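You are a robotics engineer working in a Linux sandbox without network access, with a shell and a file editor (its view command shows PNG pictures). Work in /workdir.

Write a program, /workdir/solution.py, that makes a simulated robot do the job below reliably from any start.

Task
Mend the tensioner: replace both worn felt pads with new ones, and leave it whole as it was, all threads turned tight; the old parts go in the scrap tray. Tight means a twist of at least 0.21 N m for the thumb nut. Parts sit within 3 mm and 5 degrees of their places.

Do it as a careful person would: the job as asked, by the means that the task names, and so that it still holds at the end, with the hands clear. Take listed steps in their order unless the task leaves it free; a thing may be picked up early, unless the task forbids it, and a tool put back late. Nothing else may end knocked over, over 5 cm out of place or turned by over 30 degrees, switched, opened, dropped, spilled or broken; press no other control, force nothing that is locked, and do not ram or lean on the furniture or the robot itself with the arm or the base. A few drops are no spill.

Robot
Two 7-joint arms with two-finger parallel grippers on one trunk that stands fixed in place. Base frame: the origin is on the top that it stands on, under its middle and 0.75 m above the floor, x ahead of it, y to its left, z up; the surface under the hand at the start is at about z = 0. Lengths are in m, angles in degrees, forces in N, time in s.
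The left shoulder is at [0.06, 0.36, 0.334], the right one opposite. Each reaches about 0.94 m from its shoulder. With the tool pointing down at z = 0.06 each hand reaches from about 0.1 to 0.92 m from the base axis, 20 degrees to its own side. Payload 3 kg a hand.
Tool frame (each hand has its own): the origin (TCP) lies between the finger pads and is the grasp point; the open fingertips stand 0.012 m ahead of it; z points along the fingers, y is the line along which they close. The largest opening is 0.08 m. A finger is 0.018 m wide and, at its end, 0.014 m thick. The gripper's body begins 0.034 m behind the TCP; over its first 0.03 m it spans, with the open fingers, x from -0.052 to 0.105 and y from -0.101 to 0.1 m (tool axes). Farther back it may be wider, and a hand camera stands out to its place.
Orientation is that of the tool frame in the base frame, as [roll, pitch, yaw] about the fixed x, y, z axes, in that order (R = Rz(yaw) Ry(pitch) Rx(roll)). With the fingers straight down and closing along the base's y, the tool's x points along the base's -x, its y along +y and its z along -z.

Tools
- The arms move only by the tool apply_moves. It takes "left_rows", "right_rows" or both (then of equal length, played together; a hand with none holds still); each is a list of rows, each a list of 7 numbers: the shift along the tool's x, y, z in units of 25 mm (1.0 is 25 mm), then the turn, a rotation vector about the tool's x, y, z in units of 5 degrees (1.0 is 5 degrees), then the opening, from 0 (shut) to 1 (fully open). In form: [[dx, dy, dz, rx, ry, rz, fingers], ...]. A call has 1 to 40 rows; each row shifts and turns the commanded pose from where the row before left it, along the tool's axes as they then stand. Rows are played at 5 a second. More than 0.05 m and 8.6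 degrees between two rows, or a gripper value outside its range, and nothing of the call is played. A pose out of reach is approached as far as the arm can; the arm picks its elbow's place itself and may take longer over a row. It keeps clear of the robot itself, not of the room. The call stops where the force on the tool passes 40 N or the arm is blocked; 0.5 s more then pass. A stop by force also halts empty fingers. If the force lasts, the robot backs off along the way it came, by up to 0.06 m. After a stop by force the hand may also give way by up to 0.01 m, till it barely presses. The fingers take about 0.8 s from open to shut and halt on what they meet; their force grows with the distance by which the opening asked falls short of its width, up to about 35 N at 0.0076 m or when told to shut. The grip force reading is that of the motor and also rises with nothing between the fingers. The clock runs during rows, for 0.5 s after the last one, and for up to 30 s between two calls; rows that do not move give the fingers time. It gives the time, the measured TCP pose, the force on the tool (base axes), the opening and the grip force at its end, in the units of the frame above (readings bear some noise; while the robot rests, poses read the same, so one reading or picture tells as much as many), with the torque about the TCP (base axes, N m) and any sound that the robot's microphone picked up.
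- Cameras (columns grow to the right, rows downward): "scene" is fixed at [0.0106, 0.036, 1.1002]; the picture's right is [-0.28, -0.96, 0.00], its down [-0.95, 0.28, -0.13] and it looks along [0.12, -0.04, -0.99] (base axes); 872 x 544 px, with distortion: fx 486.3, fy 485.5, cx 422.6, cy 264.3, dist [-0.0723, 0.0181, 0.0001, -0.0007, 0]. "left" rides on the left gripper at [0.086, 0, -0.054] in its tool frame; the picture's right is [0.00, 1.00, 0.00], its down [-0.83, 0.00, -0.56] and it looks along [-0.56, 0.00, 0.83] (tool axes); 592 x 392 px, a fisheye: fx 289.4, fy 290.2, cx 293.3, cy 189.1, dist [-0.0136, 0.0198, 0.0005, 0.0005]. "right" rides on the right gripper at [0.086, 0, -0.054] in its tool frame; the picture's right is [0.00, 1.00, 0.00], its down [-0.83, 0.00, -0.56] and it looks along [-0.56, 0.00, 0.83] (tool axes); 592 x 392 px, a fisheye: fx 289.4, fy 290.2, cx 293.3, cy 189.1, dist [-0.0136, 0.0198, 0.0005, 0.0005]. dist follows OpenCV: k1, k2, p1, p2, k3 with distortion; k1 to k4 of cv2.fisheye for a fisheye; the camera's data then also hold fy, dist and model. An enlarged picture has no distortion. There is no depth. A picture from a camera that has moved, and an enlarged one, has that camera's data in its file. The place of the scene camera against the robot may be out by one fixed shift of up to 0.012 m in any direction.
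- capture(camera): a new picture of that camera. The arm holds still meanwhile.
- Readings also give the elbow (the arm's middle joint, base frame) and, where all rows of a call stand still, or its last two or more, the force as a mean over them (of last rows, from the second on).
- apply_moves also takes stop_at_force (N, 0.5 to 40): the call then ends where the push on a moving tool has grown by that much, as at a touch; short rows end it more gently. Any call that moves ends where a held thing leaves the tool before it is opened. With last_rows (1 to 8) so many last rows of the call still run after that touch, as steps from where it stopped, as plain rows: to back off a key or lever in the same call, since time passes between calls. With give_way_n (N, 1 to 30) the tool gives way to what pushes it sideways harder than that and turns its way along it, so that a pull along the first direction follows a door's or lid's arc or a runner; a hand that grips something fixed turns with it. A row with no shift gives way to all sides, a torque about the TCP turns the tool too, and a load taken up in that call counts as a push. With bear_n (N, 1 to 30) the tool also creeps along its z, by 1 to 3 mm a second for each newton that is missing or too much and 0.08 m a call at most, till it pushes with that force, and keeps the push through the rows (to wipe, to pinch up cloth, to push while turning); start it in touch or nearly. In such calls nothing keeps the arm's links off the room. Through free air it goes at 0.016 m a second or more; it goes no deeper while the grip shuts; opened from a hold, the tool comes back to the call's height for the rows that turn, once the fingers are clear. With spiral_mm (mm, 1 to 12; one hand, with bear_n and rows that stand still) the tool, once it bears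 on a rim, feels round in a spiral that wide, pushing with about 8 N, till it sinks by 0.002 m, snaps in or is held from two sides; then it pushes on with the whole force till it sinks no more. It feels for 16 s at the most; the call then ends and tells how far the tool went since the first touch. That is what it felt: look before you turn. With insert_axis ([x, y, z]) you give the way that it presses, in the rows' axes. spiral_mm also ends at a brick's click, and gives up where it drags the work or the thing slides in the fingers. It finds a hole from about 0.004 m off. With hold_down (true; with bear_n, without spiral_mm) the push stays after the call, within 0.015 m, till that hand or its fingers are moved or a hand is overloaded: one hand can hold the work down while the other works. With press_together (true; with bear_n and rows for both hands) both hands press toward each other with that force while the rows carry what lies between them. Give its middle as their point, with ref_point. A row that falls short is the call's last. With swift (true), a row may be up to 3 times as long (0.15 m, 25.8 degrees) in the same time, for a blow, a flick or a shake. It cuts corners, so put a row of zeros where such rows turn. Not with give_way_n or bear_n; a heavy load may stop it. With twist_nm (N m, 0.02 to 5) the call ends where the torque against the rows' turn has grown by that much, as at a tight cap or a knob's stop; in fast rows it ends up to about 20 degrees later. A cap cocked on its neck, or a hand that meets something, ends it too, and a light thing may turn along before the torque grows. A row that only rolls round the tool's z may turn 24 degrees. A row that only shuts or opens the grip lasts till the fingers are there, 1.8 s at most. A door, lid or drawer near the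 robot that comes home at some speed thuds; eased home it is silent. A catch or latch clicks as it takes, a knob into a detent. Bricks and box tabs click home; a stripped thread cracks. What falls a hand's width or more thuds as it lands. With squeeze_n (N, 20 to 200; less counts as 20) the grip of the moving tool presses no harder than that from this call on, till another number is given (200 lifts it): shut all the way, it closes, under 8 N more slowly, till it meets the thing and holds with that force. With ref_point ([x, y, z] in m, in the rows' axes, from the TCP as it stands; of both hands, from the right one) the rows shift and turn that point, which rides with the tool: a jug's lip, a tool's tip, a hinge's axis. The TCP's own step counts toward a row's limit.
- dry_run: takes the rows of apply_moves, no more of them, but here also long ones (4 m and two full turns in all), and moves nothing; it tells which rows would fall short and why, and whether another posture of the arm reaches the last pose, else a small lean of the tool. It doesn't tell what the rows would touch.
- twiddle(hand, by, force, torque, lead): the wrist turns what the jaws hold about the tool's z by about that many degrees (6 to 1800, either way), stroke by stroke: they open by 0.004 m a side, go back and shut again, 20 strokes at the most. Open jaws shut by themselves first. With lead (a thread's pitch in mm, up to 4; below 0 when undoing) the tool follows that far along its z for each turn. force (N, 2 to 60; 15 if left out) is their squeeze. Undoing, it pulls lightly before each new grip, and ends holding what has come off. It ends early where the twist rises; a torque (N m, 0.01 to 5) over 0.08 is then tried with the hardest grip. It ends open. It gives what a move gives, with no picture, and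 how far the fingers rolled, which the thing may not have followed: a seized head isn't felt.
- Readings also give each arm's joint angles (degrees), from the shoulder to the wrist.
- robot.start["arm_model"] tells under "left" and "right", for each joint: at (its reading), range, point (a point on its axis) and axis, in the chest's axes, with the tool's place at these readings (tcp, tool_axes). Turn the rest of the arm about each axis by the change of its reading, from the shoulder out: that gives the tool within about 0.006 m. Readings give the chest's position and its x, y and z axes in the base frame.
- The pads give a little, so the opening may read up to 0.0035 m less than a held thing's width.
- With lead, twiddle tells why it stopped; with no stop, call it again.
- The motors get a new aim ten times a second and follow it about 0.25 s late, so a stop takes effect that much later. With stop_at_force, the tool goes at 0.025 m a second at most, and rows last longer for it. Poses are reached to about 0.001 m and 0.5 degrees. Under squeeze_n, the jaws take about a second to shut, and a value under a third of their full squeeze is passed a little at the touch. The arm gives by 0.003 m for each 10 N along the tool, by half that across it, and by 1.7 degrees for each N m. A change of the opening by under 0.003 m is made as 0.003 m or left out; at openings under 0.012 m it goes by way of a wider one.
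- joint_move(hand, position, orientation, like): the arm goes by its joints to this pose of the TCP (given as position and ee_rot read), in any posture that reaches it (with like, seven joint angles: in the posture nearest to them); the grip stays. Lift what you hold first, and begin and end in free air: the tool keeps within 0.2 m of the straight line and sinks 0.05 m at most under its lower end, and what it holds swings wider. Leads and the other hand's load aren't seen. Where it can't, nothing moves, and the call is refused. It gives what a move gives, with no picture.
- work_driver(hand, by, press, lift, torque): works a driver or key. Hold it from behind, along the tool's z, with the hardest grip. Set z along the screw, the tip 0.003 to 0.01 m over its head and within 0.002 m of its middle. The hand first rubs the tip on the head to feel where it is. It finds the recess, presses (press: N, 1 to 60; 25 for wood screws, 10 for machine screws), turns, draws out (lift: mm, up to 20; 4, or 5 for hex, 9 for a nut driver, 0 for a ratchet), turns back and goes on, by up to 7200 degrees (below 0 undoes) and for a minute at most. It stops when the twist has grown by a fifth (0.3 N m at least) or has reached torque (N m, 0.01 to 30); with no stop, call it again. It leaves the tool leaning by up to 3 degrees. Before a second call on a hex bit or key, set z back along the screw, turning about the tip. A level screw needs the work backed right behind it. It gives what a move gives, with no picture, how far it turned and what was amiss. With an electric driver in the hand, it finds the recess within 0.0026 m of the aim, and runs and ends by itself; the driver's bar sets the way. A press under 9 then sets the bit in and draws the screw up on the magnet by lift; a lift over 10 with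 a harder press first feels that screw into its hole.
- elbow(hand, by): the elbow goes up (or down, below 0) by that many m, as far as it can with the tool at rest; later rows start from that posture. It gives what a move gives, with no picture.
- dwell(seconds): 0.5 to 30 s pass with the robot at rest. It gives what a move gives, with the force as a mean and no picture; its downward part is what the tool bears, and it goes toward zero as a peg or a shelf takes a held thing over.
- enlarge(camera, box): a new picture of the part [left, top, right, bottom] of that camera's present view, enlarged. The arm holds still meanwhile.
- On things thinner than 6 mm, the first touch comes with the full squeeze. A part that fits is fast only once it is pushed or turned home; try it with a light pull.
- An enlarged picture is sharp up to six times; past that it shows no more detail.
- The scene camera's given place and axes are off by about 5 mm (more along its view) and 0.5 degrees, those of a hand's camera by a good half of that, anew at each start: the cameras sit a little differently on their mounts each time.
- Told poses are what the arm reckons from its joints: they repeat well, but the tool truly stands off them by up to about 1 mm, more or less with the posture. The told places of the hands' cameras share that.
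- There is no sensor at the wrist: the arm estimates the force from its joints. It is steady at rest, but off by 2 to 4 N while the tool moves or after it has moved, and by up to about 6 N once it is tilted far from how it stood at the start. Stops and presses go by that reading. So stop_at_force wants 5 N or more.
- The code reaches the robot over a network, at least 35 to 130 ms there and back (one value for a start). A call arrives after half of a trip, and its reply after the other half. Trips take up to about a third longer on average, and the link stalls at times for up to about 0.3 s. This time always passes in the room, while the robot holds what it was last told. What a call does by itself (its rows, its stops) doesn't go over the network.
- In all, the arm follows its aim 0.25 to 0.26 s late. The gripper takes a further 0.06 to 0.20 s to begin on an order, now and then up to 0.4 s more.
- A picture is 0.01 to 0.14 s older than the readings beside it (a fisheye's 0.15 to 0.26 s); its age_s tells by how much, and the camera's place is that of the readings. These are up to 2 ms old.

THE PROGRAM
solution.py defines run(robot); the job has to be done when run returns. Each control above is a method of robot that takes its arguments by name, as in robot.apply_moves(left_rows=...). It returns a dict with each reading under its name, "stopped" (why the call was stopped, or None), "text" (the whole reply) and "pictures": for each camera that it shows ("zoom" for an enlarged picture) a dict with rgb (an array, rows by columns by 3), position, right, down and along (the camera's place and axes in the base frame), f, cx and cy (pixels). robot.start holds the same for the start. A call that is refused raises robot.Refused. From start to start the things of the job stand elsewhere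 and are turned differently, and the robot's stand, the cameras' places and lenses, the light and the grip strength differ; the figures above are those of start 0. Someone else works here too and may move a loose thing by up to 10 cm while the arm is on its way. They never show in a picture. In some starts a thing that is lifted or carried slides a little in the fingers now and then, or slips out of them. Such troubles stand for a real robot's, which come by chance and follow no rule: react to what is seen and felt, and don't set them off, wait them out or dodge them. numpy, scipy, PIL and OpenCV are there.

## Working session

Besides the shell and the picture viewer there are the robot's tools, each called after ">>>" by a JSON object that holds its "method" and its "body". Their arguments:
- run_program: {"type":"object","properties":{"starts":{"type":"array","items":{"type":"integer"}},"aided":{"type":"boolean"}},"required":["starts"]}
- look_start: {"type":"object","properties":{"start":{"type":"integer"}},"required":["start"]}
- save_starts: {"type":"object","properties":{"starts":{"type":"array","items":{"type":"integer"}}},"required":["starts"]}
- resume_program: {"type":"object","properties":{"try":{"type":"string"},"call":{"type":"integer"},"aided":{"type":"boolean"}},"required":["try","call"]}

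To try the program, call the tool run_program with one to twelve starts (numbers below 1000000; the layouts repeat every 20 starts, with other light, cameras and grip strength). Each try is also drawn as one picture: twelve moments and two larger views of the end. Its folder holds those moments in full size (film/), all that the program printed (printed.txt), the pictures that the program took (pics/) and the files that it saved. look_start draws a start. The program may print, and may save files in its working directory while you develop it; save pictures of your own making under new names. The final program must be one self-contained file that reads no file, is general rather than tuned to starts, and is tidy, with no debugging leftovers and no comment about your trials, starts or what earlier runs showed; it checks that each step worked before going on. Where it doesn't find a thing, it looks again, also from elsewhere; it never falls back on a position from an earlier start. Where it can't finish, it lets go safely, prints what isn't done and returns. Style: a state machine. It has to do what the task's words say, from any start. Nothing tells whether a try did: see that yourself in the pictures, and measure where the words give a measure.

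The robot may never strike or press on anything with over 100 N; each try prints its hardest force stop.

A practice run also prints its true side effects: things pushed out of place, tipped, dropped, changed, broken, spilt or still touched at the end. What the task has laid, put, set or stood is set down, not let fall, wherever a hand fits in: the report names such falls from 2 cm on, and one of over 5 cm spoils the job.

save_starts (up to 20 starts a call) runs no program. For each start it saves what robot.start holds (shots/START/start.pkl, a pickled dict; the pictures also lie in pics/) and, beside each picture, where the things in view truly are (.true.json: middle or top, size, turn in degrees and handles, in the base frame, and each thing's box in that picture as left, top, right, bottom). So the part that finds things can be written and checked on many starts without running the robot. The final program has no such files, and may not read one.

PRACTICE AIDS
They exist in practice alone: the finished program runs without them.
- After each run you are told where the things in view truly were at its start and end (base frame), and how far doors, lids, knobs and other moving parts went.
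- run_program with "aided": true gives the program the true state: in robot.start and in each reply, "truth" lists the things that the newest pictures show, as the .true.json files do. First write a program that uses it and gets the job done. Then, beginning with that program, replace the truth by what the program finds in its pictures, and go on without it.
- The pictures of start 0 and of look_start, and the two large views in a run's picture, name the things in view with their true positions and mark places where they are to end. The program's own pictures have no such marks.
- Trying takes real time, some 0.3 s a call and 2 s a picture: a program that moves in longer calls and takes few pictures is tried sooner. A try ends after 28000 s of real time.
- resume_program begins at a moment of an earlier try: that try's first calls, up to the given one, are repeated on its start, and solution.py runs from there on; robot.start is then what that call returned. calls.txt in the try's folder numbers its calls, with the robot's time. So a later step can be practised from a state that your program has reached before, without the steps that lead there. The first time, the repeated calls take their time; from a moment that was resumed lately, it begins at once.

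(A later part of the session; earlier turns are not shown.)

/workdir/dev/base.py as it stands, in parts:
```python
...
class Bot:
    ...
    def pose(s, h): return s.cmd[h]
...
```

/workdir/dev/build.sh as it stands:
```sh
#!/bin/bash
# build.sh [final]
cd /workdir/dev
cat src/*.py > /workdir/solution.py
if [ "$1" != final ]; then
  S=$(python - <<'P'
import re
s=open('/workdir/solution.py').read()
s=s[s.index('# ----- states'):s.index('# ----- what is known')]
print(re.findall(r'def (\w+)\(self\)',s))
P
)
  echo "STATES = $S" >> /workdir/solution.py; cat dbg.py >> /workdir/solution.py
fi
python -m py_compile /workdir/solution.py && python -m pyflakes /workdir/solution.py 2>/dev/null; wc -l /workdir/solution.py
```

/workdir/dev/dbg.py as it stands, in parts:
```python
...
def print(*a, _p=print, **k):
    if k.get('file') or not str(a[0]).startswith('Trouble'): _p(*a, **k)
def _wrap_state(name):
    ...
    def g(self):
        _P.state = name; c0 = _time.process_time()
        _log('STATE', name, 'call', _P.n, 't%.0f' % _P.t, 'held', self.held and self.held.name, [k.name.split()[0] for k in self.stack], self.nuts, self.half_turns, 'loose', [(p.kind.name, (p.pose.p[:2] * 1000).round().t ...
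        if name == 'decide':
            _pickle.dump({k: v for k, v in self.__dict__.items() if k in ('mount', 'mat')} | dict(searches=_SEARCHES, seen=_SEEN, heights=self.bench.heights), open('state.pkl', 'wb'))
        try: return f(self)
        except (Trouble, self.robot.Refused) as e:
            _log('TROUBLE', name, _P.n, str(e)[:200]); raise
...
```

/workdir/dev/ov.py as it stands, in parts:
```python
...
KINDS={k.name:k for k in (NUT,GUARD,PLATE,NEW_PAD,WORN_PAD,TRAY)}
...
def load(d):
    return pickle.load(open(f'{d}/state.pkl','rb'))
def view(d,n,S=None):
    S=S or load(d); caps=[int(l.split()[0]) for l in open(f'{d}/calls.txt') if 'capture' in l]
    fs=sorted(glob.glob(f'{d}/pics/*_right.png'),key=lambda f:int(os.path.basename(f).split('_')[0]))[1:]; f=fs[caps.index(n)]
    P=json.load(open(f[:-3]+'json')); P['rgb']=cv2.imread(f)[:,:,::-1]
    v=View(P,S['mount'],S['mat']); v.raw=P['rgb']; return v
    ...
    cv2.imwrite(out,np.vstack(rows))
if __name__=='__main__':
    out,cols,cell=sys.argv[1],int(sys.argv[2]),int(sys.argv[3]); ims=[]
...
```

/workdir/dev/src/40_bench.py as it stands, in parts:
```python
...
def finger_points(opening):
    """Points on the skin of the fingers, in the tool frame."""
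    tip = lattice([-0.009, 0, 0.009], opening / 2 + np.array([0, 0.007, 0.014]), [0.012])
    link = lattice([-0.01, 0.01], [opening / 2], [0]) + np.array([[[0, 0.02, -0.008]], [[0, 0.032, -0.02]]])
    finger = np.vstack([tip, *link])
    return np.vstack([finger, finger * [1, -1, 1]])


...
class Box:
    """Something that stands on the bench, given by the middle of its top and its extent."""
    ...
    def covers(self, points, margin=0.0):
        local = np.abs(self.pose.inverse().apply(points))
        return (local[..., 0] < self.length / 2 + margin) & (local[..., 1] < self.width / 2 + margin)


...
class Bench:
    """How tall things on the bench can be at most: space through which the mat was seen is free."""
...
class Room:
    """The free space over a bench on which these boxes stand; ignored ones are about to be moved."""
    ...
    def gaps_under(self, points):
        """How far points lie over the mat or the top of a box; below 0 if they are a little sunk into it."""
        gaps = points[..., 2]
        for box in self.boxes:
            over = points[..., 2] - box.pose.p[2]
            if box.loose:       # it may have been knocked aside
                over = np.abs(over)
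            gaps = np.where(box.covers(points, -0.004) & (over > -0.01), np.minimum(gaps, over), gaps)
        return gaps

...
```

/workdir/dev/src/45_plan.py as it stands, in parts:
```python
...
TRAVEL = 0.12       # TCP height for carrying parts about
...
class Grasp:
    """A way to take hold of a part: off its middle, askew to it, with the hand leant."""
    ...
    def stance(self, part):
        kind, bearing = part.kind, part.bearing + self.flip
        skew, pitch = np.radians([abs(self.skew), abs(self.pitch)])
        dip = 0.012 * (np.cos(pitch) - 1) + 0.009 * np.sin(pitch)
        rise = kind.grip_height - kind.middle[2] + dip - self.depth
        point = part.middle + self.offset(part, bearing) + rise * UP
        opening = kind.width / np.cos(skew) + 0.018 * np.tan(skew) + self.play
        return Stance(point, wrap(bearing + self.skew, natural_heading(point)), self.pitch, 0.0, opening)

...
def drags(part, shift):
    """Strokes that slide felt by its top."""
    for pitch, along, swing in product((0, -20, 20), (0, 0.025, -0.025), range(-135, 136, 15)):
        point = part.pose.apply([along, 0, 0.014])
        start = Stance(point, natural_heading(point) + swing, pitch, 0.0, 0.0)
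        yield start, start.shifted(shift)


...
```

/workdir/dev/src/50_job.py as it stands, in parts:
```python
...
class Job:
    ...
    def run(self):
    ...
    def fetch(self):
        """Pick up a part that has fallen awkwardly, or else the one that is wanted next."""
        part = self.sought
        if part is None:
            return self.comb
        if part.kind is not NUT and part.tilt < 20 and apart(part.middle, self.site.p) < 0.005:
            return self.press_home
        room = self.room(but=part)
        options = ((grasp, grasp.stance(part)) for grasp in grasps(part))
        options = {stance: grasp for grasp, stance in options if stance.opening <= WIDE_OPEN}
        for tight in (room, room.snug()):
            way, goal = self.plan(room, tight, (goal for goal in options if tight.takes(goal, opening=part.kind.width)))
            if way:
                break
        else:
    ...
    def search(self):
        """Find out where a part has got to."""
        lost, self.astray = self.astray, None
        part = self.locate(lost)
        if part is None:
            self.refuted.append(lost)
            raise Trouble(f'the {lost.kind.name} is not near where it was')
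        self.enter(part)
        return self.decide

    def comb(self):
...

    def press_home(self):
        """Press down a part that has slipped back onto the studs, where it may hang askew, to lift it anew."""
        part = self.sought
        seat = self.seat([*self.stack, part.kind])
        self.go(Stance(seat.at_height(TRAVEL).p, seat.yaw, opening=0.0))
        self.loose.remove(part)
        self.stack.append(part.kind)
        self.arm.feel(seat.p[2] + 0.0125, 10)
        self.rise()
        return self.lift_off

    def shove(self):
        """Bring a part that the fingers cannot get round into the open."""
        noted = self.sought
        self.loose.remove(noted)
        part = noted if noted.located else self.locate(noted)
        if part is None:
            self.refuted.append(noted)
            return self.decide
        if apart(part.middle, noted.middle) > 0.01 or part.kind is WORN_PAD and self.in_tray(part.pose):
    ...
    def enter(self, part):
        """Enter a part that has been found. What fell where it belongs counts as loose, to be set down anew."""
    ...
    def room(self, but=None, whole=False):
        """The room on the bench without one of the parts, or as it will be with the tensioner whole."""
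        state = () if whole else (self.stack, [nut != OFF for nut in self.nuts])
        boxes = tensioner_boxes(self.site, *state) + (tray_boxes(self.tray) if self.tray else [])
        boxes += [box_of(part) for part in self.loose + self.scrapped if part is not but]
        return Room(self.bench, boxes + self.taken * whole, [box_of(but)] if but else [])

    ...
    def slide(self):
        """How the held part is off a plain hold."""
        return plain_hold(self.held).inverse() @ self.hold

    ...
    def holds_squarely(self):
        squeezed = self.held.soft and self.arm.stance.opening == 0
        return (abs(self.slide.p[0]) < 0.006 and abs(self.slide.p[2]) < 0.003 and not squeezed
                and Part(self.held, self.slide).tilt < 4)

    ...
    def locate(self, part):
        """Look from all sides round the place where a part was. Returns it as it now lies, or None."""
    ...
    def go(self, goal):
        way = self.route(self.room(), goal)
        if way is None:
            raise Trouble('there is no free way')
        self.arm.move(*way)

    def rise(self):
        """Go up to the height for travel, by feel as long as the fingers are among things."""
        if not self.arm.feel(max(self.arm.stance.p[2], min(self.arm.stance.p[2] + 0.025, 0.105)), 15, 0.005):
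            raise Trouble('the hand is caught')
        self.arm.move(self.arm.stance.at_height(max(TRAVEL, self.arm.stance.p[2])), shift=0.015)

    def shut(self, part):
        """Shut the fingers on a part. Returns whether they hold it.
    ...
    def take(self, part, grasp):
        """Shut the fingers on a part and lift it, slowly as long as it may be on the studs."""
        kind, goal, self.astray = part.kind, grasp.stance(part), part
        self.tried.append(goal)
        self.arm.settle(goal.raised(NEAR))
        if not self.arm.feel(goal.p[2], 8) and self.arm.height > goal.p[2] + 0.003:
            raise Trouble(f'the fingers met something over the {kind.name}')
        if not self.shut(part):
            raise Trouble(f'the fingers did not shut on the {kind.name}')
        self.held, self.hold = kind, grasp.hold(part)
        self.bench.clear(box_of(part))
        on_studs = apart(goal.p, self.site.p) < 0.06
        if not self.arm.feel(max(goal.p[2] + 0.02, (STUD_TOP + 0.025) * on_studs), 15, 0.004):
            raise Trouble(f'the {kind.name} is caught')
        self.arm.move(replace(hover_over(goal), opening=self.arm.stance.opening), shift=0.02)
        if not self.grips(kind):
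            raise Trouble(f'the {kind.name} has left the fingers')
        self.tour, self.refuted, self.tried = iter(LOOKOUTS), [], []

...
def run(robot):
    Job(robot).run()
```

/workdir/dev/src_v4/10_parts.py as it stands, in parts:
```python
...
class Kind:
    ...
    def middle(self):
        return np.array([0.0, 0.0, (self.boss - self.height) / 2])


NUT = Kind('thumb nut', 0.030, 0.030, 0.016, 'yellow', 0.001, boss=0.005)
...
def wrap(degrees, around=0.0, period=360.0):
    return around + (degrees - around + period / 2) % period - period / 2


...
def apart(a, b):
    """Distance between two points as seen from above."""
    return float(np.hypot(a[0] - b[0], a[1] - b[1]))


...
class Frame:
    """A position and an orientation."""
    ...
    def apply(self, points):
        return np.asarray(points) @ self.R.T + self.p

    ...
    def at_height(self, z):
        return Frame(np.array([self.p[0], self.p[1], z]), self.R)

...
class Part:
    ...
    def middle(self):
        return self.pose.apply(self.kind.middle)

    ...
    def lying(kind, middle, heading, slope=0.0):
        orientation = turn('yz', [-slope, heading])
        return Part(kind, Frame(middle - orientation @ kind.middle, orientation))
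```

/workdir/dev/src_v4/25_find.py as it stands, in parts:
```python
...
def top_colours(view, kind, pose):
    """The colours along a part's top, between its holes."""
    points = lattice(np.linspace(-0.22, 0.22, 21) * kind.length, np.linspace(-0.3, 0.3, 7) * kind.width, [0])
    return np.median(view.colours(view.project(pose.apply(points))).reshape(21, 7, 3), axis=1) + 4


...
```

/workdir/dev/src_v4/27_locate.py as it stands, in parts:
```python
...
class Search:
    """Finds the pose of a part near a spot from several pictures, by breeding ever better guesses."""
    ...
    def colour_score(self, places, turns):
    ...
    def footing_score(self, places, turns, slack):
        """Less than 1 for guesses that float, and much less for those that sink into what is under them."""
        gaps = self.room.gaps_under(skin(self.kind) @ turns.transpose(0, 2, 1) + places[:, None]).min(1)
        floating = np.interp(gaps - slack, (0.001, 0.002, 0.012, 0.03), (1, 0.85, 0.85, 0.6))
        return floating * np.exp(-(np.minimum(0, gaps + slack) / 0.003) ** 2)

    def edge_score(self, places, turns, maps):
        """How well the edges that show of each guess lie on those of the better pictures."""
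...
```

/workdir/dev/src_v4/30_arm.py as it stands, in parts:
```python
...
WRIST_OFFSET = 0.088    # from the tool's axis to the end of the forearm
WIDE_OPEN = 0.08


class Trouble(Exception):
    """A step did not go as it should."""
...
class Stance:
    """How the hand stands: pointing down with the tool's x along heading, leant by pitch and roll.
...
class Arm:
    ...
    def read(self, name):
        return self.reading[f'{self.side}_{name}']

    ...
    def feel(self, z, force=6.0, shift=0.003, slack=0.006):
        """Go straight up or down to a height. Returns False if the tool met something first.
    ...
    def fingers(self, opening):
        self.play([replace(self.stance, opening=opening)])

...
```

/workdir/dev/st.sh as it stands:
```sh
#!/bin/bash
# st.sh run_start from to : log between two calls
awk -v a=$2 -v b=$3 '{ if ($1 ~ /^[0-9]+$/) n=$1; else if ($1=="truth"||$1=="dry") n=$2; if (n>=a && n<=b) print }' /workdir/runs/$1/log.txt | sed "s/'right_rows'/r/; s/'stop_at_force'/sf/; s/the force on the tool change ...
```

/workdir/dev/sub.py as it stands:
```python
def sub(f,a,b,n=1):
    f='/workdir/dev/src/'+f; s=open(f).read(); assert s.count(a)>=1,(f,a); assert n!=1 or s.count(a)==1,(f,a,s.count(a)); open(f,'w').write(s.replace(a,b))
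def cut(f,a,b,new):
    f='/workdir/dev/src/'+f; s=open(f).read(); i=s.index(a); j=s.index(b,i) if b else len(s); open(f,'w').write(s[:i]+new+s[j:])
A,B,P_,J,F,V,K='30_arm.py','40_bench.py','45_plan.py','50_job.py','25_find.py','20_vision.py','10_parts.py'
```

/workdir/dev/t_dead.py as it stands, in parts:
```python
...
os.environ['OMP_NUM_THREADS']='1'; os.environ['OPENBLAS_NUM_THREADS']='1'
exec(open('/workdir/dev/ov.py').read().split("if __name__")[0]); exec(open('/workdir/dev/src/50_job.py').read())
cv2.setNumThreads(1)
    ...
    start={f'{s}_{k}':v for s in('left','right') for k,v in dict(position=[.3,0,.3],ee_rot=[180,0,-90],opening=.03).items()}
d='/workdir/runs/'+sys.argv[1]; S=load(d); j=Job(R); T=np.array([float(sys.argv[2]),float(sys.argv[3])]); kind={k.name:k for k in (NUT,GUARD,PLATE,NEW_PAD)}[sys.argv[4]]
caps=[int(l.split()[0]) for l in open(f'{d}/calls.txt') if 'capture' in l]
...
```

```bash
cd /workdir/dev/src; python - <<'E'
exec(open('../sub.py').read())
sub(J,'''                and Part(self.held, self.slide).tilt < 4)''','''                and Part(self.held, self.slide).tilt < 4 and abs(self.slide.yaw) < 2.5)''')
sub(J,'''        if not self.shut(part):
''','''        if grasp.skew and kind.soft:    # a pinch would leave it askew
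            self.arm.fingers(0.0)
        if not self.shut(part):
''')
cut(B,'''            over = points[..., 2] - box.pose.p[2]''','''        return gaps''','''            over, margin = points[..., 2] - box.pose.p[2], -0.004
            if box.loose:       # it may have been knocked aside
                over = np.abs(over)
            elif max(box.length, box.width) < 0.012:    # a part may hang on a stud at any height
                over, margin = np.maximum(0, over), 0.003
            gaps = np.where(box.covers(points, margin) & (over > -0.01), np.minimum(gaps, over), gaps)
''')
sub(J,'''        part = self.locate(lost)
        if part is None:
            self.refuted.append(lost)
''','''        part = self.locate(lost)
        if part is None and lost.kind is not NUT and apart(lost.middle, self.site.p) < 0.015:
            self.loose.insert(0, Part(lost.kind, self.seat([*self.stack, lost.kind])))
            return self.press_home
        if part is None:
            self.refuted.append(lost)
''')
cut(J,'    def press_home(self)','    def shove(self)','''    def press_home(self):
        """Feel for a part that may have slipped onto the studs and hang askew there, press it down and lift it anew."""
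        part = self.sought
        seat = self.seat([*self.stack, part.kind])
        self.go(Stance(seat.at_height(TRAVEL).p, seat.yaw, opening=0.0))
        self.loose.remove(part)
        if self.arm.feel(seat.p[2] + FINGERTIP - 0.006, 10):
            raise Trouble(f'the {part.kind.name} is not on the studs')
        self.stack.append(part.kind)
        self.rise()
        return self.lift_off

''')
sub(A,"WIDE_OPEN = 0.08\n","WIDE_OPEN = 0.08\nFINGERTIP = 0.012       # ahead of the TCP\n")
sub(B,"np.array([0, 0.007, 0.014]), [0.012])","np.array([0, 0.007, 0.014]), [FINGERTIP])")
sub(P_,"dip = 0.012 * (np.cos(pitch) - 1)","dip = FINGERTIP * (np.cos(pitch) - 1)")
sub(P_,"part.pose.apply([along, 0, 0.014])","part.pose.apply([along, 0, FINGERTIP + 0.002])")
E
cd ..; cat > t_s1.py <<'E'
# t_s1.py run firstview : redo one search
exec(open('/workdir/dev/ov.py').read().split("if __name__")[0])
d='/workdir/runs/'+sys.argv[1]; S=load(d); s=[s for s in S['searches'] if s['ns'][0]==int(sys.argv[2])][0]
b=Bench(); room=Room(b,[]); room.boxes=[Box(Frame(p,R),l,w) for p,R,l,w in s['boxes']]; room.heights=np.float32(s['heights'])
vs=[view(d,n,S) for n in s['ns']]; kind=KINDS[s['kind']]
for seed in range(3):
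    se=Search(vs,kind,s['spot'],room); se.random=np.random.default_rng(seed); pose,sure=se.run(); p=Part(kind,pose); print(sure,p.middle.round(3),p.tilt,p.bearing)
if len(sys.argv)>3:
    x,y,z,h,sl=map(float,sys.argv[3:]); p=Part.lying(kind,np.array([x,y,z]),h,sl).pose
    maps=[np.minimum(1, cv2.GaussianBlur(e, (0, 0), 3) * 2.5 * 3) for e in se.edges]
    print(se.colour_score(p.p[None],p.R[None]), se.edge_score(p.p[None],p.R[None],maps), se.footing_score(p.p[None],p.R[None],.001), [top_colours(v,kind,p)[10].round() for v in vs])
E
python t_s1.py 045_start615 232 .286 .079 .080 -88 -13
```

```text
0.7387871158484257 [0.286 0.079 0.082] 12.689571033084333 92.26691646103656
0.7307110248912464 [0.286 0.079 0.081] 12.807603150082024 -87.83441180322009
0.7395380540327592 [0.286 0.079 0.082] 167.4475659097835 -87.86851203581394
[1.] [0.80391829] [1.] [array([225., 161., 150.], dtype=float32), array([259., 188., 177.], dtype=float32), array([267., 194., 181.], dtype=float32), array([255., 187., 177.], dtype=float32), array([249., 179., 167.], dtype=float32)]
```

```bash
cd /workdir/dev/src; python - <<'E'
exec(open('../sub.py').read())
sub(J,'''            self.loose.insert(0, Part(lost.kind, self.seat([*self.stack, lost.kind])))
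            return self.press_home
        if part is None:
            self.refuted.append(lost)
            raise Trouble(f'the {lost.kind.name} is not near where it was')
        self.enter(part)
        return self.decide
''','''            self.loose.insert(0, Part(lost.kind, self.seat([*self.stack, lost.kind])))      # to be felt for
        elif part is None:
            self.refuted.append(lost)
            raise Trouble(f'the {lost.kind.name} is not near where it was')
        else:
            self.enter(part)
        return self.decide
''')
cut(J,'    def press_home(self)','    def shove(self)','''    def press_home(self):
        """Feel for a part that has slipped onto the studs and may hang askew there, press it down and take it anew."""
        part = self.sought
        seat = self.seat([*self.stack, part.kind])
        self.go(Stance(seat.at_height(TRAVEL).p, seat.yaw, opening=0.0))
        self.loose.remove(part)
        if self.arm.feel(seat.p[2] + FINGERTIP - 0.006, 10):
            raise Trouble(f'the {part.kind.name} is not on the studs')
        felt = seat.at_height(max(seat.p[2], self.arm.height - FINGERTIP))
        self.rise()
        self.take(Part(part.kind, felt), Grasp())
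        return self.decide

''')
sub(J,'''        if part.kind is not NUT and part.tilt < 20 and apart(part.middle, self.site.p) < 0.005:
            return self.press_home''','''        askew = abs(wrap(part.bearing - self.site.yaw, 0, 180))
        if part.kind is not NUT and part.tilt < 20 and askew < 8 and apart(part.middle, self.site.p) < 0.005:
            return self.press_home''')
E
cd ..; ./st.sh 045_start619 203 210 truth 200; ./st.sh 045_start618 208 214 truth 200; grep -a "SEARCH\|STATE" ../runs/045_start613/log.txt | sed -n '/call 19[0-9]/,/call 23/p' | cut -c1-90 | head; ./st.sh 045_start613 194 203 zzz 130
```

```text
   203 t381.6 {r: 1} [157.7,-24.4,50.6] [180.0,-0.2,-38.6] F [0.4,-1.3,1.2] Mz -0.29 op 0.0444 0.2 J [-72,-12,155,162,34,9,-92]  
   204 t382.6 {r: 1} [156.8,-24.4,49.6] [179.9,-0.2,-38.6] F [0.8,-1.4,0.9] Mz -0.19 op 0.0444 0.0 J [-73,-12,156,162,35,9,-93]  
   205 t385.6 {r: 12,sf: 8} [157.0,-24.4,37.8] [179.9,-0.1,-39.0] F [0.4,-1.4,0.1] Mz -0.05 op 0.0444 0.0 J [-72,-16,157,160,46,8,-101]  
   206 t387.9 {r: 9,sf: 8} [157.3,-24.6,36.8] [-179.6,0.1,-38.5] F [1.1,-1.4,0.6] Mz -0.01 op 0.0444 0.0 J [-74,-16,159,159,48,8,-103]  
   207 t390.6 {r: 9,sf: 8} [157.6,-24.2,31.6] [179.7,0.2,-39.1] F [0.5,-1.6,2.0] Mz -0.2 op 0.0444 0.1 J [-79,-17,163,159,46,7,-101]  
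   208 t392.6 {r: 7,sf: 8} [157.7,-24.2,32.2] [179.9,-0.2,-39.1] F [1.2,-0.7,0.6] Mz -0.04 op 0.0444 0.0 J [-78,-17,162,159,45,7,-100]  
TROUBLE fetch 208 the arm fell short
STATE recover call 208 t393 held None [] ['off','off'] [-1,-1] loose [('pressure plate',[436.0,-239.0]),('wire guard',[285.0,254.0]),('thumb nut',[281.0,150.0]),('thumb nut',[346.0,-169.0]),('new pad'
   209 t393.4 {r: 1} [157.7,-24.2,32.2] [179.9,-0.2,-39.1] F [1.2,-0.7,0.7] Mz -0.03 op 0.0444 0.1 J [-78,-17,162,159,45,7,-100]  
   210 t394.4 {r: 1} [157.7,-24.2,32.2] [179.9,-0.3,-39.1] F [1.2,-0.7,0.6] Mz -0.03 op 0.0544 0.0 J [-78,-17,162,159,45,7,-100]  
   208 t383.2 {r: 1} [143.1,-41.7,51.1] [-179.9,0.1,-66.0] F [0.8,0.4,1.4] Mz 0.03 op 0.0588 0.0 J [-57,-13,145,163,49,9,-74]  
   209 t384.0 {r: 1} [143.1,-40.4,50.0] [-179.9,0.0,-66.0] F [0.5,0.0,1.3] Mz 0.08 op 0.0588 0.1 J [-60,-12,148,163,47,9,-73]  
   210 t387.4 {r: 12,sf: 8} [143.2,-40.6,41.0] [-179.9,0.1,-66.0] F [-0.7,-0.8,0.7] Mz 0.09 op 0.0588 0.1 J [-74,-13,161,163,46,6,-72]  
   211 t389.9 {r: 10,sf: 8} [143.2,-40.6,41.0] [-179.9,0.1,-66.5] F [-0.9,-1.2,0.9] Mz 0.1 op 0.0588 0.0 J [-74,-13,161,163,46,6,-72]  
   212 t392.5 {r: 10,sf: 8} [143.6,-41.5,39.9] [-180.0,-0.4,-66.0] F [-1.2,-0.5,1.1] Mz 0.11 op 0.0588 0.0 J [-73,-14,160,163,45,6,-71]  
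   213 t395.1 {r: 10,sf: 8} [143.4,-40.6,39.6] [-179.9,0.1,-66.5] F [-0.5,-0.5,2.8] Mz 0.05 op 0.0588 0.0 J [-74,-14,162,163,47,6,-72]  
TROUBLE fetch 213 the arm fell short
STATE recover call 213 t395 held None [] ['off','off'] [-1,-1] loose [('pressure plate',[375.0,-105.0]),('wire guard',[150.0,120.0]),('thumb nut',[356.0,181.0]),('thumb nut',[316.0,-138.0]),('new pad'
   214 t395.8 {r: 1} [143.4,-40.6,39.6] [-179.9,0.1,-66.5] F [-0.6,-0.6,2.8] Mz 0.04 op 0.0588 0.0 J [-74,-14,162,163,47,6,-72]  
STATE decide call 193 t362 held None [] ['off', 'off'] [-1, -1] loose [('pressure plate', 
STATE fetch call 193 t362 held None [] ['off', 'off'] [-1, -1] loose [('pressure plate', [
STATE decide call 201 t369 held None [] ['off', 'off'] [-1, -1] loose [('pressure plate', 
STATE search call 201 t369 held None [] ['off', 'off'] [-1, -1] loose [('pressure plate', 
  SEARCH new pad [205, 209, 213, 217, 221] sure 0.69 [296.0, 246.0, 6.0] tilt 1 bearing 16
STATE decide call 221 t385 held None [] ['off', 'off'] [-1, -1] loose [('new pad', [296.0,
STATE fetch call 221 t385 held None [] ['off', 'off'] [-1, -1] loose [('new pad', [296.0, 
STATE decide call 237 t408 held new pad [] ['off', 'off'] [-1, -1] loose [('pressure plate
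   195 t365.7 {r: 12} [231.1,226.6,120.9] [179.9,-0.1,-18.1] F [1.7,0.6,2.0] Mz 0.18 op 0.0437 0.0 J [39,34,37,112,-29,43,-69]  
   196 t366.4 {r: 1} [231.1,226.6,120.9] [-179.8,-0.2,-18.1] F [1.3,0.1,1.3] Mz 0.2 op 0.0437 0.1 J [39,34,37,113,-30,43,-69]  
   truth 197 felt[232,227,5]/-18.0/0 felt[175,-13,5]/21.0/0 wire[450,-240,4]/-90.0/0 thum[177,136,8]/76.0/0 thum[330,-76,8]/166.0/
  see 197 new pad (231.9 226.1 10.0|0.0 0.0 -18.2) sup 1.00 r1.38 b0.91 g149 groove1.00
   198 t367.5 {r: 2} [231.4,225.7,50.4] [-179.9,-0.1,-18.1] F [0.2,1.6,0.9] Mz 0.23 op 0.0437 0.0 J [42,42,31,111,-35,37,-66]  
   199 t368.3 {r: 1} [231.2,225.6,50.4] [-179.8,-0.2,-18.1] F [0.5,1.8,0.4] Mz 0.23 op 0.0437 0.0 J [43,42,31,111,-35,37,-65]  
   truth 200 felt[296,247,5]/-17.0/0 felt[175,-13,5]/21.0/0 wire[450,-240,4]/-90.0/0 thum[177,136,8]/76.0/0 thum[330,-76,8]/166.0/
  see 200 new pad (232.0 215.3 10.0|0.0 0.0 -13.4) sup 0.04 r1.00 b0.96 g52 groove1.02
   201 t369.3 {r: 2} [231.1,226.5,121.0] [-179.7,-0.2,-18.0] F [3.2,0.5,2.2] Mz 0.13 op 0.0437 0.1 J [38,34,37,113,-30,43,-69]  
STATE decide call 201 t369 held None [] ['off','off'] [-1,-1] loose [('pressure plate',[420.0,-76.0]),('wire guard',[449.0,-240.0]
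STATE search call 201 t369 held None [] ['off','off'] [-1,-1] loose [('pressure plate',[420.0,-76.0]),('wire guard',[449.0,-240.0]
   203 t371.9 {r: 10} [248.2,251.4,150.6] [179.8,-0.2,58.7] F [0.8,0.4,1.3] Mz 0.07 op 0.0797 0.0 J [28,41,50,105,-40,53,-142]  
```

```bash
cd /workdir/dev; for s in 618 619 615 612; do python - ../runs/045_start$s <<'P'
import sys,re
out=[];J=None
for l in open(sys.argv[1]+'/log.txt'):
    m=re.search(r'J \[(.*?)\]',l)
    if m: J=[int(a) for a in m.group(1).split(',')]
    if l.startswith('STATE') and J and l.split()[1] not in('decide','recover'): out.append('%s:%d/%d'%(l.split()[1][:4],J[1],J[2]))
print(*out[:32])
P
done; python - <<'P'
import pickle
s=pickle.load(open('/workdir/shots/0/start.pkl','rb')); print([j['range'] for j in s['arm_model']['right']['joints']] if 'joints' in s['arm_model']['right'] else s['arm_model']['right'].keys())
P
```

```text
surv:-32/8 meas:-6/26 undo:8/41 set_:9/61 undo:-20/76 set_:-20/126 lift:-48/122 set_:-16/119 lift:-22/125 set_:-12/131 lift:-10/102 disc:-18/118 lift:-31/74 disc:-16/120 fetc:21/130 sear:13/128 fetc:49/92 set_:-15/43 fetc:37/22 fit_:38/21 fetc:12/49 fit_:31/27 fetc:12/50 fit_:3/50 fetc:13/52 fit_:14/33 fetc:12/50 star:31/22 tigh:27/64 fetc:13/70 star:-20/75 tigh:23/45
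surv:-32/8 meas:-15/24 undo:0/30 set_:-4/73 undo:-18/77 set_:-12/121 lift:-41/120 set_:-8/108 lift:-44/137 set_:-7/108 lift:0/64 disc:-9/106 lift:-23/62 disc:-8/107 fetc:-27/68 sear:10/122 fetc:29/143 set_:6/131 fetc:-15/124 fit_:-16/118 fetc:-6/113 fit_:-31/134 fetc:-9/106 fit_:0/63 fetc:-9/105 fit_:-44/136 fetc:-9/106 star:-41/119 set_:3/120 fetc:-31/118 star:-30/119 set_:3/123
surv:-32/3 meas:2/20 undo:14/34 set_:16/52 undo:-16/82 set_:-23/136 lift:-29/123 set_:-19/134 lift:-25/134 set_:-21/129 lift:36/81 disc:-21/129 lift:20/117 disc:-20/131 fetc:29/110 fit_:-12/105 sear:-28/118 fetc:-19/131 fit_:-44/135 set_:-29/119 fetc:-26/80 fit_:-28/85 set_:-36/113 fetc:-23/74 fit_:-27/82 set_:-34/114 sear:-34/114 fetc:-18/134 pres:-18/134 lift:-32/115 sear:-32/115 fetc:-18/134
surv:-32/0 meas:2/17 undo:13/31 set_:15/48 undo:-13/63 set_:-24/135 lift:-8/93 set_:-23/126 lift:-51/128 set_:-20/131 lift:-10/98 disc:-25/122 lift:-16/49 disc:-30/117 fetc:-18/38 set_:35/26 fetc:29/21 fit_:29/22 fetc:17/40 fit_:19/54 fetc:17/40 fit_:1/31 fetc:18/42 fit_:37/18 fetc:17/42 star:-1/47 tigh:19/39 fetc:15/50 star:-12/60 tigh:28/43 insp:24/46
dict_keys(['at', 'range', 'point', 'axis', 'slides', 'tcp', 'tool_axes'])
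```

```bash
cd /workdir/dev; ./build.sh
```

```text
2102 /workdir/solution.py
```

>>> {"method": "run_program", "body": {"starts": [615,614,620,621,622,623,624,625,626,627], "aided": true}}

```text
start 615: the program ran to its end; ended at 865 s after 506 calls; force stops 0; side effects: none; picture: runs/046_start615/film.png
truly, at the start (base frame, m): felt pad middle [0.263, 0.26, 0.005], turned 122.0 degrees; felt pad middle [0.18, 0.035, 0.005], turned -72.0 degrees; pressure plate middle [0.287, 0.08, 0.052], turned -90.0 degrees; wire guard middle [0.287, 0.08, 0.06], turned -90.0 degrees; thumb nut middle [0.287, 0.112, 0.072], turned -90.0 degrees; thumb nut middle [0.287, 0.048, 0.072], turned -90.0 degrees; worn felt pad middle [0.287, 0.08, 0.033], turned -90.0 degrees; worn felt pad middle [0.287, 0.08, 0.043], turned -90.0 degrees; scrap tray top [0.307, -0.21, 0.004], turned -90.0 degrees; leaflet middle [0.541, 0.138, 0.133], turned -85.0 degrees
truly, at the end (base frame, m): felt pad middle [0.287, 0.079, 0.043], turned 90.0 degrees; felt pad middle [0.287, 0.079, 0.033], turned -90.0 degrees; pressure plate middle [0.287, 0.08, 0.052], turned -90.0 degrees; wire guard middle [0.287, 0.08, 0.06], turned -90.0 degrees; thumb nut middle [0.287, 0.048, 0.072], turned -112.0 degrees; thumb nut middle [0.287, 0.112, 0.072], turned -115.0 degrees; worn felt pad middle [0.304, -0.232, 0.009], turned 0.0 degrees; worn felt pad middle [0.318, -0.188, 0.009], turned 0.0 degrees; scrap tray top [0.307, -0.21, 0.004], turned -90.0 degrees; scrap tray middle [0.307, -0.21, 0.014], turned -90.0 degrees
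A thumb nut is tight, at 0.40 N m.
A thumb nut is tight, at 0.50 N m.
The tensioner is mended.

start 614: the program ran to its end; ended at 800 s after 512 calls; force stops 0; side effects: none; picture: runs/046_start614/film.png
truly, at the start (base frame, m): felt pad middle [0.193, 0.261, 0.005], turned 90.0 degrees; felt pad middle [0.392, 0.299, 0.005], turned 153.0 degrees; wire guard middle [0.287, 0.08, 0.06], turned -90.0 degrees; thumb nut middle [0.287, 0.112, 0.072], turned -90.0 degrees; thumb nut middle [0.287, 0.048, 0.072], turned -90.0 degrees; scrap tray top [0.307, -0.21, 0.004], turned -90.0 degrees; leaflet middle [0.616, 0.079, 0.133], turned -93.0 degrees; scrap tray middle [0.307, -0.21, 0.014], turned -90.0 degrees
truly, at the end (base frame, m): felt pad middle [0.287, 0.079, 0.033], turned 90.0 degrees; felt pad middle [0.287, 0.08, 0.043], turned 90.0 degrees; wire guard middle [0.287, 0.08, 0.06], turned -90.0 degrees; thumb nut middle [0.287, 0.048, 0.072], turned -112.0 degrees; thumb nut middle [0.287, 0.112, 0.072], turned -112.0 degrees; worn felt pad middle [0.304, -0.232, 0.009], turned 0.0 degrees; worn felt pad middle [0.318, -0.188, 0.009], turned 0.0 degrees; scrap tray top [0.307, -0.21, 0.004], turned -90.0 degrees; scrap tray middle [0.307, -0.21, 0.014], turned -90.0 degrees
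A thumb nut is tight, at 0.46 N m.
A thumb nut is tight, at 0.40 N m.
The tensioner is mended.

start 620: the program ran to its end; ended at 1289 s after 1255 calls; force stops 2, the hardest at 40 N; side effects: none; picture: runs/046_start620/film.png
truly, at the start (base frame, m): felt pad middle [0.059, 0.227, 0.005], turned -160.0 degrees; felt pad middle [0.285, 0.264, 0.005], turned -146.0 degrees; pressure plate middle [0.287, 0.08, 0.052], turned -90.0 degrees; wire guard middle [0.287, 0.08, 0.06], turned -90.0 degrees; thumb nut middle [0.287, 0.112, 0.072], turned -90.0 degrees; thumb nut middle [0.287, 0.048, 0.072], turned -90.0 degrees; worn felt pad middle [0.287, 0.08, 0.033], turned -90.0 degrees; worn felt pad middle [0.287, 0.08, 0.043], turned -90.0 degrees; scrap tray top [0.307, -0.21, 0.004], turned -90.0 degrees; leaflet middle [0.542, 0.116, 0.133], turned -90.0 degrees
truly, at the end (base frame, m): felt pad middle [0.287, 0.079, 0.033], turned 90.0 degrees; pressure plate middle [0.287, 0.08, 0.052], turned -90.0 degrees; wire guard middle [0.286, 0.08, 0.06], turned -90.0 degrees; thumb nut middle [0.287, 0.048, 0.072], turned -111.0 degrees; thumb nut middle [0.287, 0.112, 0.072], turned -112.0 degrees; worn felt pad middle [0.311, -0.236, 0.009], turned -180.0 degrees; worn felt pad middle [0.317, -0.185, 0.009], turned 0.0 degrees; scrap tray top [0.307, -0.21, 0.004], turned -90.0 degrees; scrap tray middle [0.307, -0.21, 0.014], turned -90.0 degrees
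A thumb nut is tight, at 0.44 N m.
A thumb nut is tight, at 0.53 N m.
The tensioner is mended.

start 621: the program ran to its end; ended at 1008 s after 643 calls; force stops 0; side effects: none; picture: runs/046_start621/film.png
truly, at the start (base frame, m): felt pad middle [0.374, 0.242, 0.005], turned 108.0 degrees; felt pad middle [0.207, 0.12, 0.005], turned -106.0 degrees; pressure plate middle [0.287, -0.02, 0.052], turned -90.0 degrees; wire guard middle [0.287, -0.02, 0.06], turned -90.0 degrees; thumb nut middle [0.287, 0.012, 0.072], turned -90.0 degrees; thumb nut middle [0.287, -0.052, 0.072], turned -90.0 degrees; worn felt pad middle [0.287, -0.02, 0.033], turned -90.0 degrees; worn felt pad middle [0.287, -0.02, 0.043], turned -90.0 degrees; scrap tray top [0.307, -0.31, 0.004], turned -90.0 degrees; leaflet middle [0.566, 0.032, 0.133], turned -87.0 degrees; stock carton middle [0.647, -0.54, 0.05], turned -87.0 degrees; scrap tray middle [0.307, -0.31, 0.014], turned -90.0 degrees
truly, at the end (base frame, m): felt pad middle [0.287, -0.021, 0.043], turned 90.0 degrees; pressure plate middle [0.288, -0.02, 0.052], turned -90.0 degrees; wire guard middle [0.287, -0.02, 0.06], turned -90.0 degrees; thumb nut middle [0.287, -0.052, 0.072], turned -111.0 degrees; thumb nut middle [0.287, 0.012, 0.072], turned 68.0 degrees; worn felt pad middle [0.309, -0.336, 0.009], turned 178.0 degrees; worn felt pad middle [0.31, -0.287, 0.009], turned 179.0 degrees; scrap tray top [0.297, -0.311, 0.004], turned -91.0 degrees; scrap tray middle [0.297, -0.311, 0.014], turned -91.0 degrees; leaflet middle [0.566, 0.032, 0.133], turned -87.0 degrees
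A thumb nut is tight, at 0.41 N m.
A thumb nut is tight, at 0.44 N m.
The tensioner is mended.

start 622: the program ran to its end; ended at 807 s after 477 calls; force stops 0; side effects: none; picture: runs/046_start622/film.png
truly, at the start (base frame, m): felt pad middle [0.188, 0.248, 0.005], turned -31.0 degrees; felt pad middle [0.382, 0.24, 0.005], turned 130.0 degrees; wire guard middle [0.287, 0.08, 0.06], turned -90.0 degrees; thumb nut middle [0.287, 0.112, 0.072], turned -90.0 degrees; thumb nut middle [0.287, 0.048, 0.072], turned -90.0 degrees; worn felt pad middle [0.287, 0.08, 0.033], turned -90.0 degrees; worn felt pad middle [0.287, 0.08, 0.043], turned -90.0 degrees; scrap tray top [0.307, -0.21, 0.004], turned -90.0 degrees; leaflet middle [0.54, 0.002, 0.133], turned -88.0 degrees; stock carton middle [0.647, -0.44, 0.05], turned -87.0 degrees
truly, at the end (base frame, m): felt pad middle [0.287, 0.08, 0.033], turned -90.0 degrees; felt pad middle [0.287, 0.079, 0.043], turned -90.0 degrees; wire guard middle [0.288, 0.081, 0.06], turned -90.0 degrees; thumb nut middle [0.287, 0.048, 0.072], turned -107.0 degrees; thumb nut middle [0.287, 0.112, 0.072], turned -114.0 degrees; worn felt pad middle [0.305, -0.232, 0.009], turned 0.0 degrees; worn felt pad middle [0.319, -0.188, 0.009], turned 0.0 degrees; scrap tray top [0.307, -0.21, 0.004], turned -90.0 degrees; scrap tray middle [0.307, -0.21, 0.014], turned -90.0 degrees; leaflet middle [0.54, 0.002, 0.133], turned -88.0 degrees
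A thumb nut is tight, at 0.44 N m.
A thumb nut is tight, at 0.32 N m.
The tensioner is mended.

start 623: the program ran to its end; ended at 953 s after 619 calls; force stops 1, the hardest at 40 N; side effects: none; picture: runs/046_start623/film.png
truly, at the start (base frame, m): felt pad middle [0.119, 0.167, 0.005], turned -85.0 degrees; felt pad middle [0.403, 0.153, 0.005], turned -73.0 degrees; pressure plate middle [0.287, -0.02, 0.052], turned -90.0 degrees; wire guard middle [0.287, -0.02, 0.06], turned -90.0 degrees; thumb nut middle [0.287, 0.012, 0.072], turned -90.0 degrees; thumb nut middle [0.287, -0.052, 0.072], turned -90.0 degrees; worn felt pad middle [0.287, -0.02, 0.033], turned -90.0 degrees; worn felt pad middle [0.287, -0.02, 0.043], turned -90.0 degrees; scrap tray top [0.307, -0.31, 0.004], turned -90.0 degrees; leaflet middle [0.589, -0.108, 0.133], turned -80.0 degrees; stock carton middle [0.647, -0.54, 0.05], turned -87.0 degrees; scrap tray middle [0.307, -0.31, 0.014], turned -90.0 degrees
truly, at the end (base frame, m): felt pad middle [0.287, -0.02, 0.033], turned -90.0 degrees; wire guard middle [0.287, -0.021, 0.06], turned -90.0 degrees; thumb nut middle [0.287, -0.052, 0.072], turned -106.0 degrees; thumb nut middle [0.287, 0.012, 0.072], turned -112.0 degrees; worn felt pad middle [0.315, -0.288, 0.019], turned 180.0 degrees; worn felt pad middle [0.318, -0.297, 0.009], turned -90.0 degrees; scrap tray top [0.307, -0.31, 0.004], turned -90.0 degrees; leaflet middle [0.589, -0.108, 0.133], turned -80.0 degrees; scrap tray middle [0.307, -0.31, 0.014], turned -90.0 degrees
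A thumb nut is tight, at 0.43 N m.
A thumb nut is tight, at 0.58 N m.
The tensioner is mended.

start 624: the program ran to its end; ended at 824 s after 483 calls; force stops 1, the hardest at 40 N; side effects: none; picture: runs/046_start624/film.png
truly, at the start (base frame, m): felt pad middle [0.093, 0.159, 0.005], turned -30.0 degrees; felt pad middle [0.304, 0.292, 0.005], turned -30.0 degrees; pressure plate middle [0.237, 0.13, 0.052], turned -90.0 degrees; wire guard middle [0.237, 0.13, 0.06], turned -90.0 degrees; thumb nut middle [0.237, 0.162, 0.072], turned -90.0 degrees; thumb nut middle [0.237, 0.098, 0.072], turned -90.0 degrees; worn felt pad middle [0.237, 0.13, 0.033], turned -90.0 degrees; worn felt pad middle [0.237, 0.13, 0.043], turned -90.0 degrees; scrap tray top [0.257, -0.16, 0.004], turned -90.0 degrees; leaflet middle [0.533, 0.029, 0.133], turned -84.0 degrees; scrap tray middle [0.257, -0.16, 0.014], turned -90.0 degrees; stock carton middle [0.597, -0.39, 0.05], turned -87.0 degrees
truly, at the end (base frame, m): felt pad middle [0.237, 0.129, 0.033], turned -90.0 degrees; felt pad middle [0.237, 0.129, 0.043], turned -90.0 degrees; pressure plate middle [0.237, 0.13, 0.052], turned -90.0 degrees; wire guard middle [0.238, 0.13, 0.06], turned -90.0 degrees; thumb nut middle [0.237, 0.098, 0.072], turned -111.0 degrees; thumb nut middle [0.237, 0.162, 0.072], turned -116.0 degrees; worn felt pad middle [0.257, -0.186, 0.009], turned 180.0 degrees; worn felt pad middle [0.267, -0.136, 0.009], turned 0.0 degrees; scrap tray top [0.257, -0.16, 0.004], turned -90.0 degrees; scrap tray middle [0.257, -0.16, 0.014], turned -90.0 degrees; leaflet middle [0.533, 0.029, 0.133], turned -84.0 degrees; stock carton middle [0.597, -0.39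, 0.05], turned -87.0 degrees
A thumb nut is tight, at 0.45 N m.
A thumb nut is tight, at 0.51 N m.
The tensioner is mended.

start 625: the program ran to its end; ended at 1040 s after 675 calls; force stops 0; side effects: none; picture: runs/046_start625/film.png
truly, at the start (base frame, m): felt pad middle [0.12, 0.102, 0.005], turned 104.0 degrees; felt pad middle [0.292, 0.202, 0.005], turned 26.0 degrees; pressure plate middle [0.287, 0.03, 0.052], turned -90.0 degrees; wire guard middle [0.287, 0.03, 0.06], turned -90.0 degrees; thumb nut middle [0.287, 0.062, 0.072], turned -90.0 degrees; thumb nut middle [0.287, -0.002, 0.072], turned -90.0 degrees; worn felt pad middle [0.287, 0.03, 0.033], turned -90.0 degrees; worn felt pad middle [0.287, 0.03, 0.043], turned -90.0 degrees; scrap tray top [0.307, -0.26, 0.004], turned -90.0 degrees; leaflet middle [0.537, -0.101, 0.133], turned -103.0 degrees; scrap tray middle [0.307, -0.26, 0.014], turned -90.0 degrees; stock carton middle [0.647, -0.49, 0.05], turned -87.0 degrees
truly, at the end (base frame, m): felt pad middle [0.287, 0.03, 0.043], turned 90.0 degrees; pressure plate middle [0.288, 0.03, 0.052], turned -90.0 degrees; wire guard middle [0.287, 0.03, 0.06], turned -90.0 degrees; thumb nut middle [0.287, -0.002, 0.072], turned -107.0 degrees; thumb nut middle [0.287, 0.062, 0.072], turned 156.0 degrees; worn felt pad middle [0.318, -0.238, 0.019], turned -180.0 degrees; worn felt pad middle [0.318, -0.238, 0.009], turned -179.0 degrees; scrap tray top [0.307, -0.26, 0.004], turned -90.0 degrees; leaflet middle [0.537, -0.101, 0.133], turned -103.0 degrees; scrap tray middle [0.307, -0.26, 0.014], turned -90.0 degrees
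A thumb nut is tight, at 0.40 N m.
A thumb nut is tight, at 0.37 N m.
The tensioner is mended.

start 626: the program ran to its end; ended at 876 s after 568 calls; force stops 0; side effects: none; picture: runs/046_start626/film.png
truly, at the start (base frame, m): felt pad middle [0.383, 0.369, 0.005], turned -66.0 degrees; felt pad middle [0.163, 0.22, 0.005], turned 10.0 degrees; pressure plate middle [0.287, 0.18, 0.052], turned -90.0 degrees; wire guard middle [0.287, 0.18, 0.06], turned -90.0 degrees; thumb nut middle [0.287, 0.212, 0.072], turned -90.0 degrees; thumb nut middle [0.287, 0.148, 0.072], turned -90.0 degrees; worn felt pad middle [0.287, 0.18, 0.033], turned -90.0 degrees; worn felt pad middle [0.287, 0.18, 0.043], turned -90.0 degrees; scrap tray top [0.307, -0.11, 0.004], turned -90.0 degrees; leaflet middle [0.56, 0.287, 0.133], turned -91.0 degrees; stock carton middle [0.647, -0.34, 0.05], turned -87.0 degrees; scrap tray middle [0.307, -0.11, 0.014], turned -90.0 degrees
truly, at the end (base frame, m): felt pad middle [0.287, 0.18, 0.033], turned 91.0 degrees; felt pad middle [0.287, 0.18, 0.043], turned 90.0 degrees; pressure plate middle [0.287, 0.18, 0.052], turned -90.0 degrees; wire guard middle [0.288, 0.18, 0.06], turned -90.0 degrees; thumb nut middle [0.287, 0.148, 0.072], turned -107.0 degrees; thumb nut middle [0.287, 0.212, 0.072], turned -107.0 degrees; worn felt pad middle [0.308, -0.133, 0.009], turned 0.0 degrees; worn felt pad middle [0.307, -0.084, 0.009], turned 0.0 degrees; scrap tray top [0.307, -0.11, 0.004], turned -90.0 degrees; scrap tray middle [0.307, -0.11, 0.014], turned -90.0 degrees; stock carton middle [0.647, -0.34, 0.05], turned -87.0 degrees
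A thumb nut is tight, at 0.35 N m.
A thumb nut is tight, at 0.46 N m.
The tensioner is mended.

start 627: the program ran to its end; ended at 929 s after 598 calls; force stops 1, the hardest at 40 N; side effects: none; picture: runs/046_start627/film.png
truly, at the start (base frame, m): felt pad middle [0.122, 0.163, 0.005], turned 136.0 degrees; felt pad middle [0.304, 0.252, 0.005], turned -143.0 degrees; pressure plate middle [0.237, 0.08, 0.052], turned -90.0 degrees; wire guard middle [0.237, 0.08, 0.06], turned -90.0 degrees; thumb nut middle [0.237, 0.112, 0.072], turned -90.0 degrees; thumb nut middle [0.237, 0.048, 0.072], turned -90.0 degrees; worn felt pad middle [0.237, 0.08, 0.033], turned -90.0 degrees; worn felt pad middle [0.237, 0.08, 0.043], turned -90.0 degrees; scrap tray top [0.257, -0.21, 0.004], turned -90.0 degrees; leaflet middle [0.5, 0.136, 0.133], turned -91.0 degrees; stock carton middle [0.597, -0.44, 0.05], turned -87.0 degrees
truly, at the end (base frame, m): felt pad middle [0.237, 0.08, 0.033], turned 90.0 degrees; felt pad middle [0.237, 0.08, 0.043], turned -90.0 degrees; pressure plate middle [0.237, 0.08, 0.052], turned -90.0 degrees; wire guard middle [0.237, 0.08, 0.06], turned -90.0 degrees; thumb nut middle [0.237, 0.048, 0.072], turned -111.0 degrees; thumb nut middle [0.237, 0.112, 0.072], turned -116.0 degrees; worn felt pad middle [0.264, -0.232, 0.009], turned 0.0 degrees; worn felt pad middle [0.26, -0.191, 0.009], turned -180.0 degrees; scrap tray top [0.257, -0.21, 0.004], turned -90.0 degrees; scrap tray middle [0.257, -0.21, 0.014], turned -90.0 degrees
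A thumb nut is tight, at 0.45 N m.
A thumb nut is tight, at 0.56 N m.
The tensioner is mended.
```

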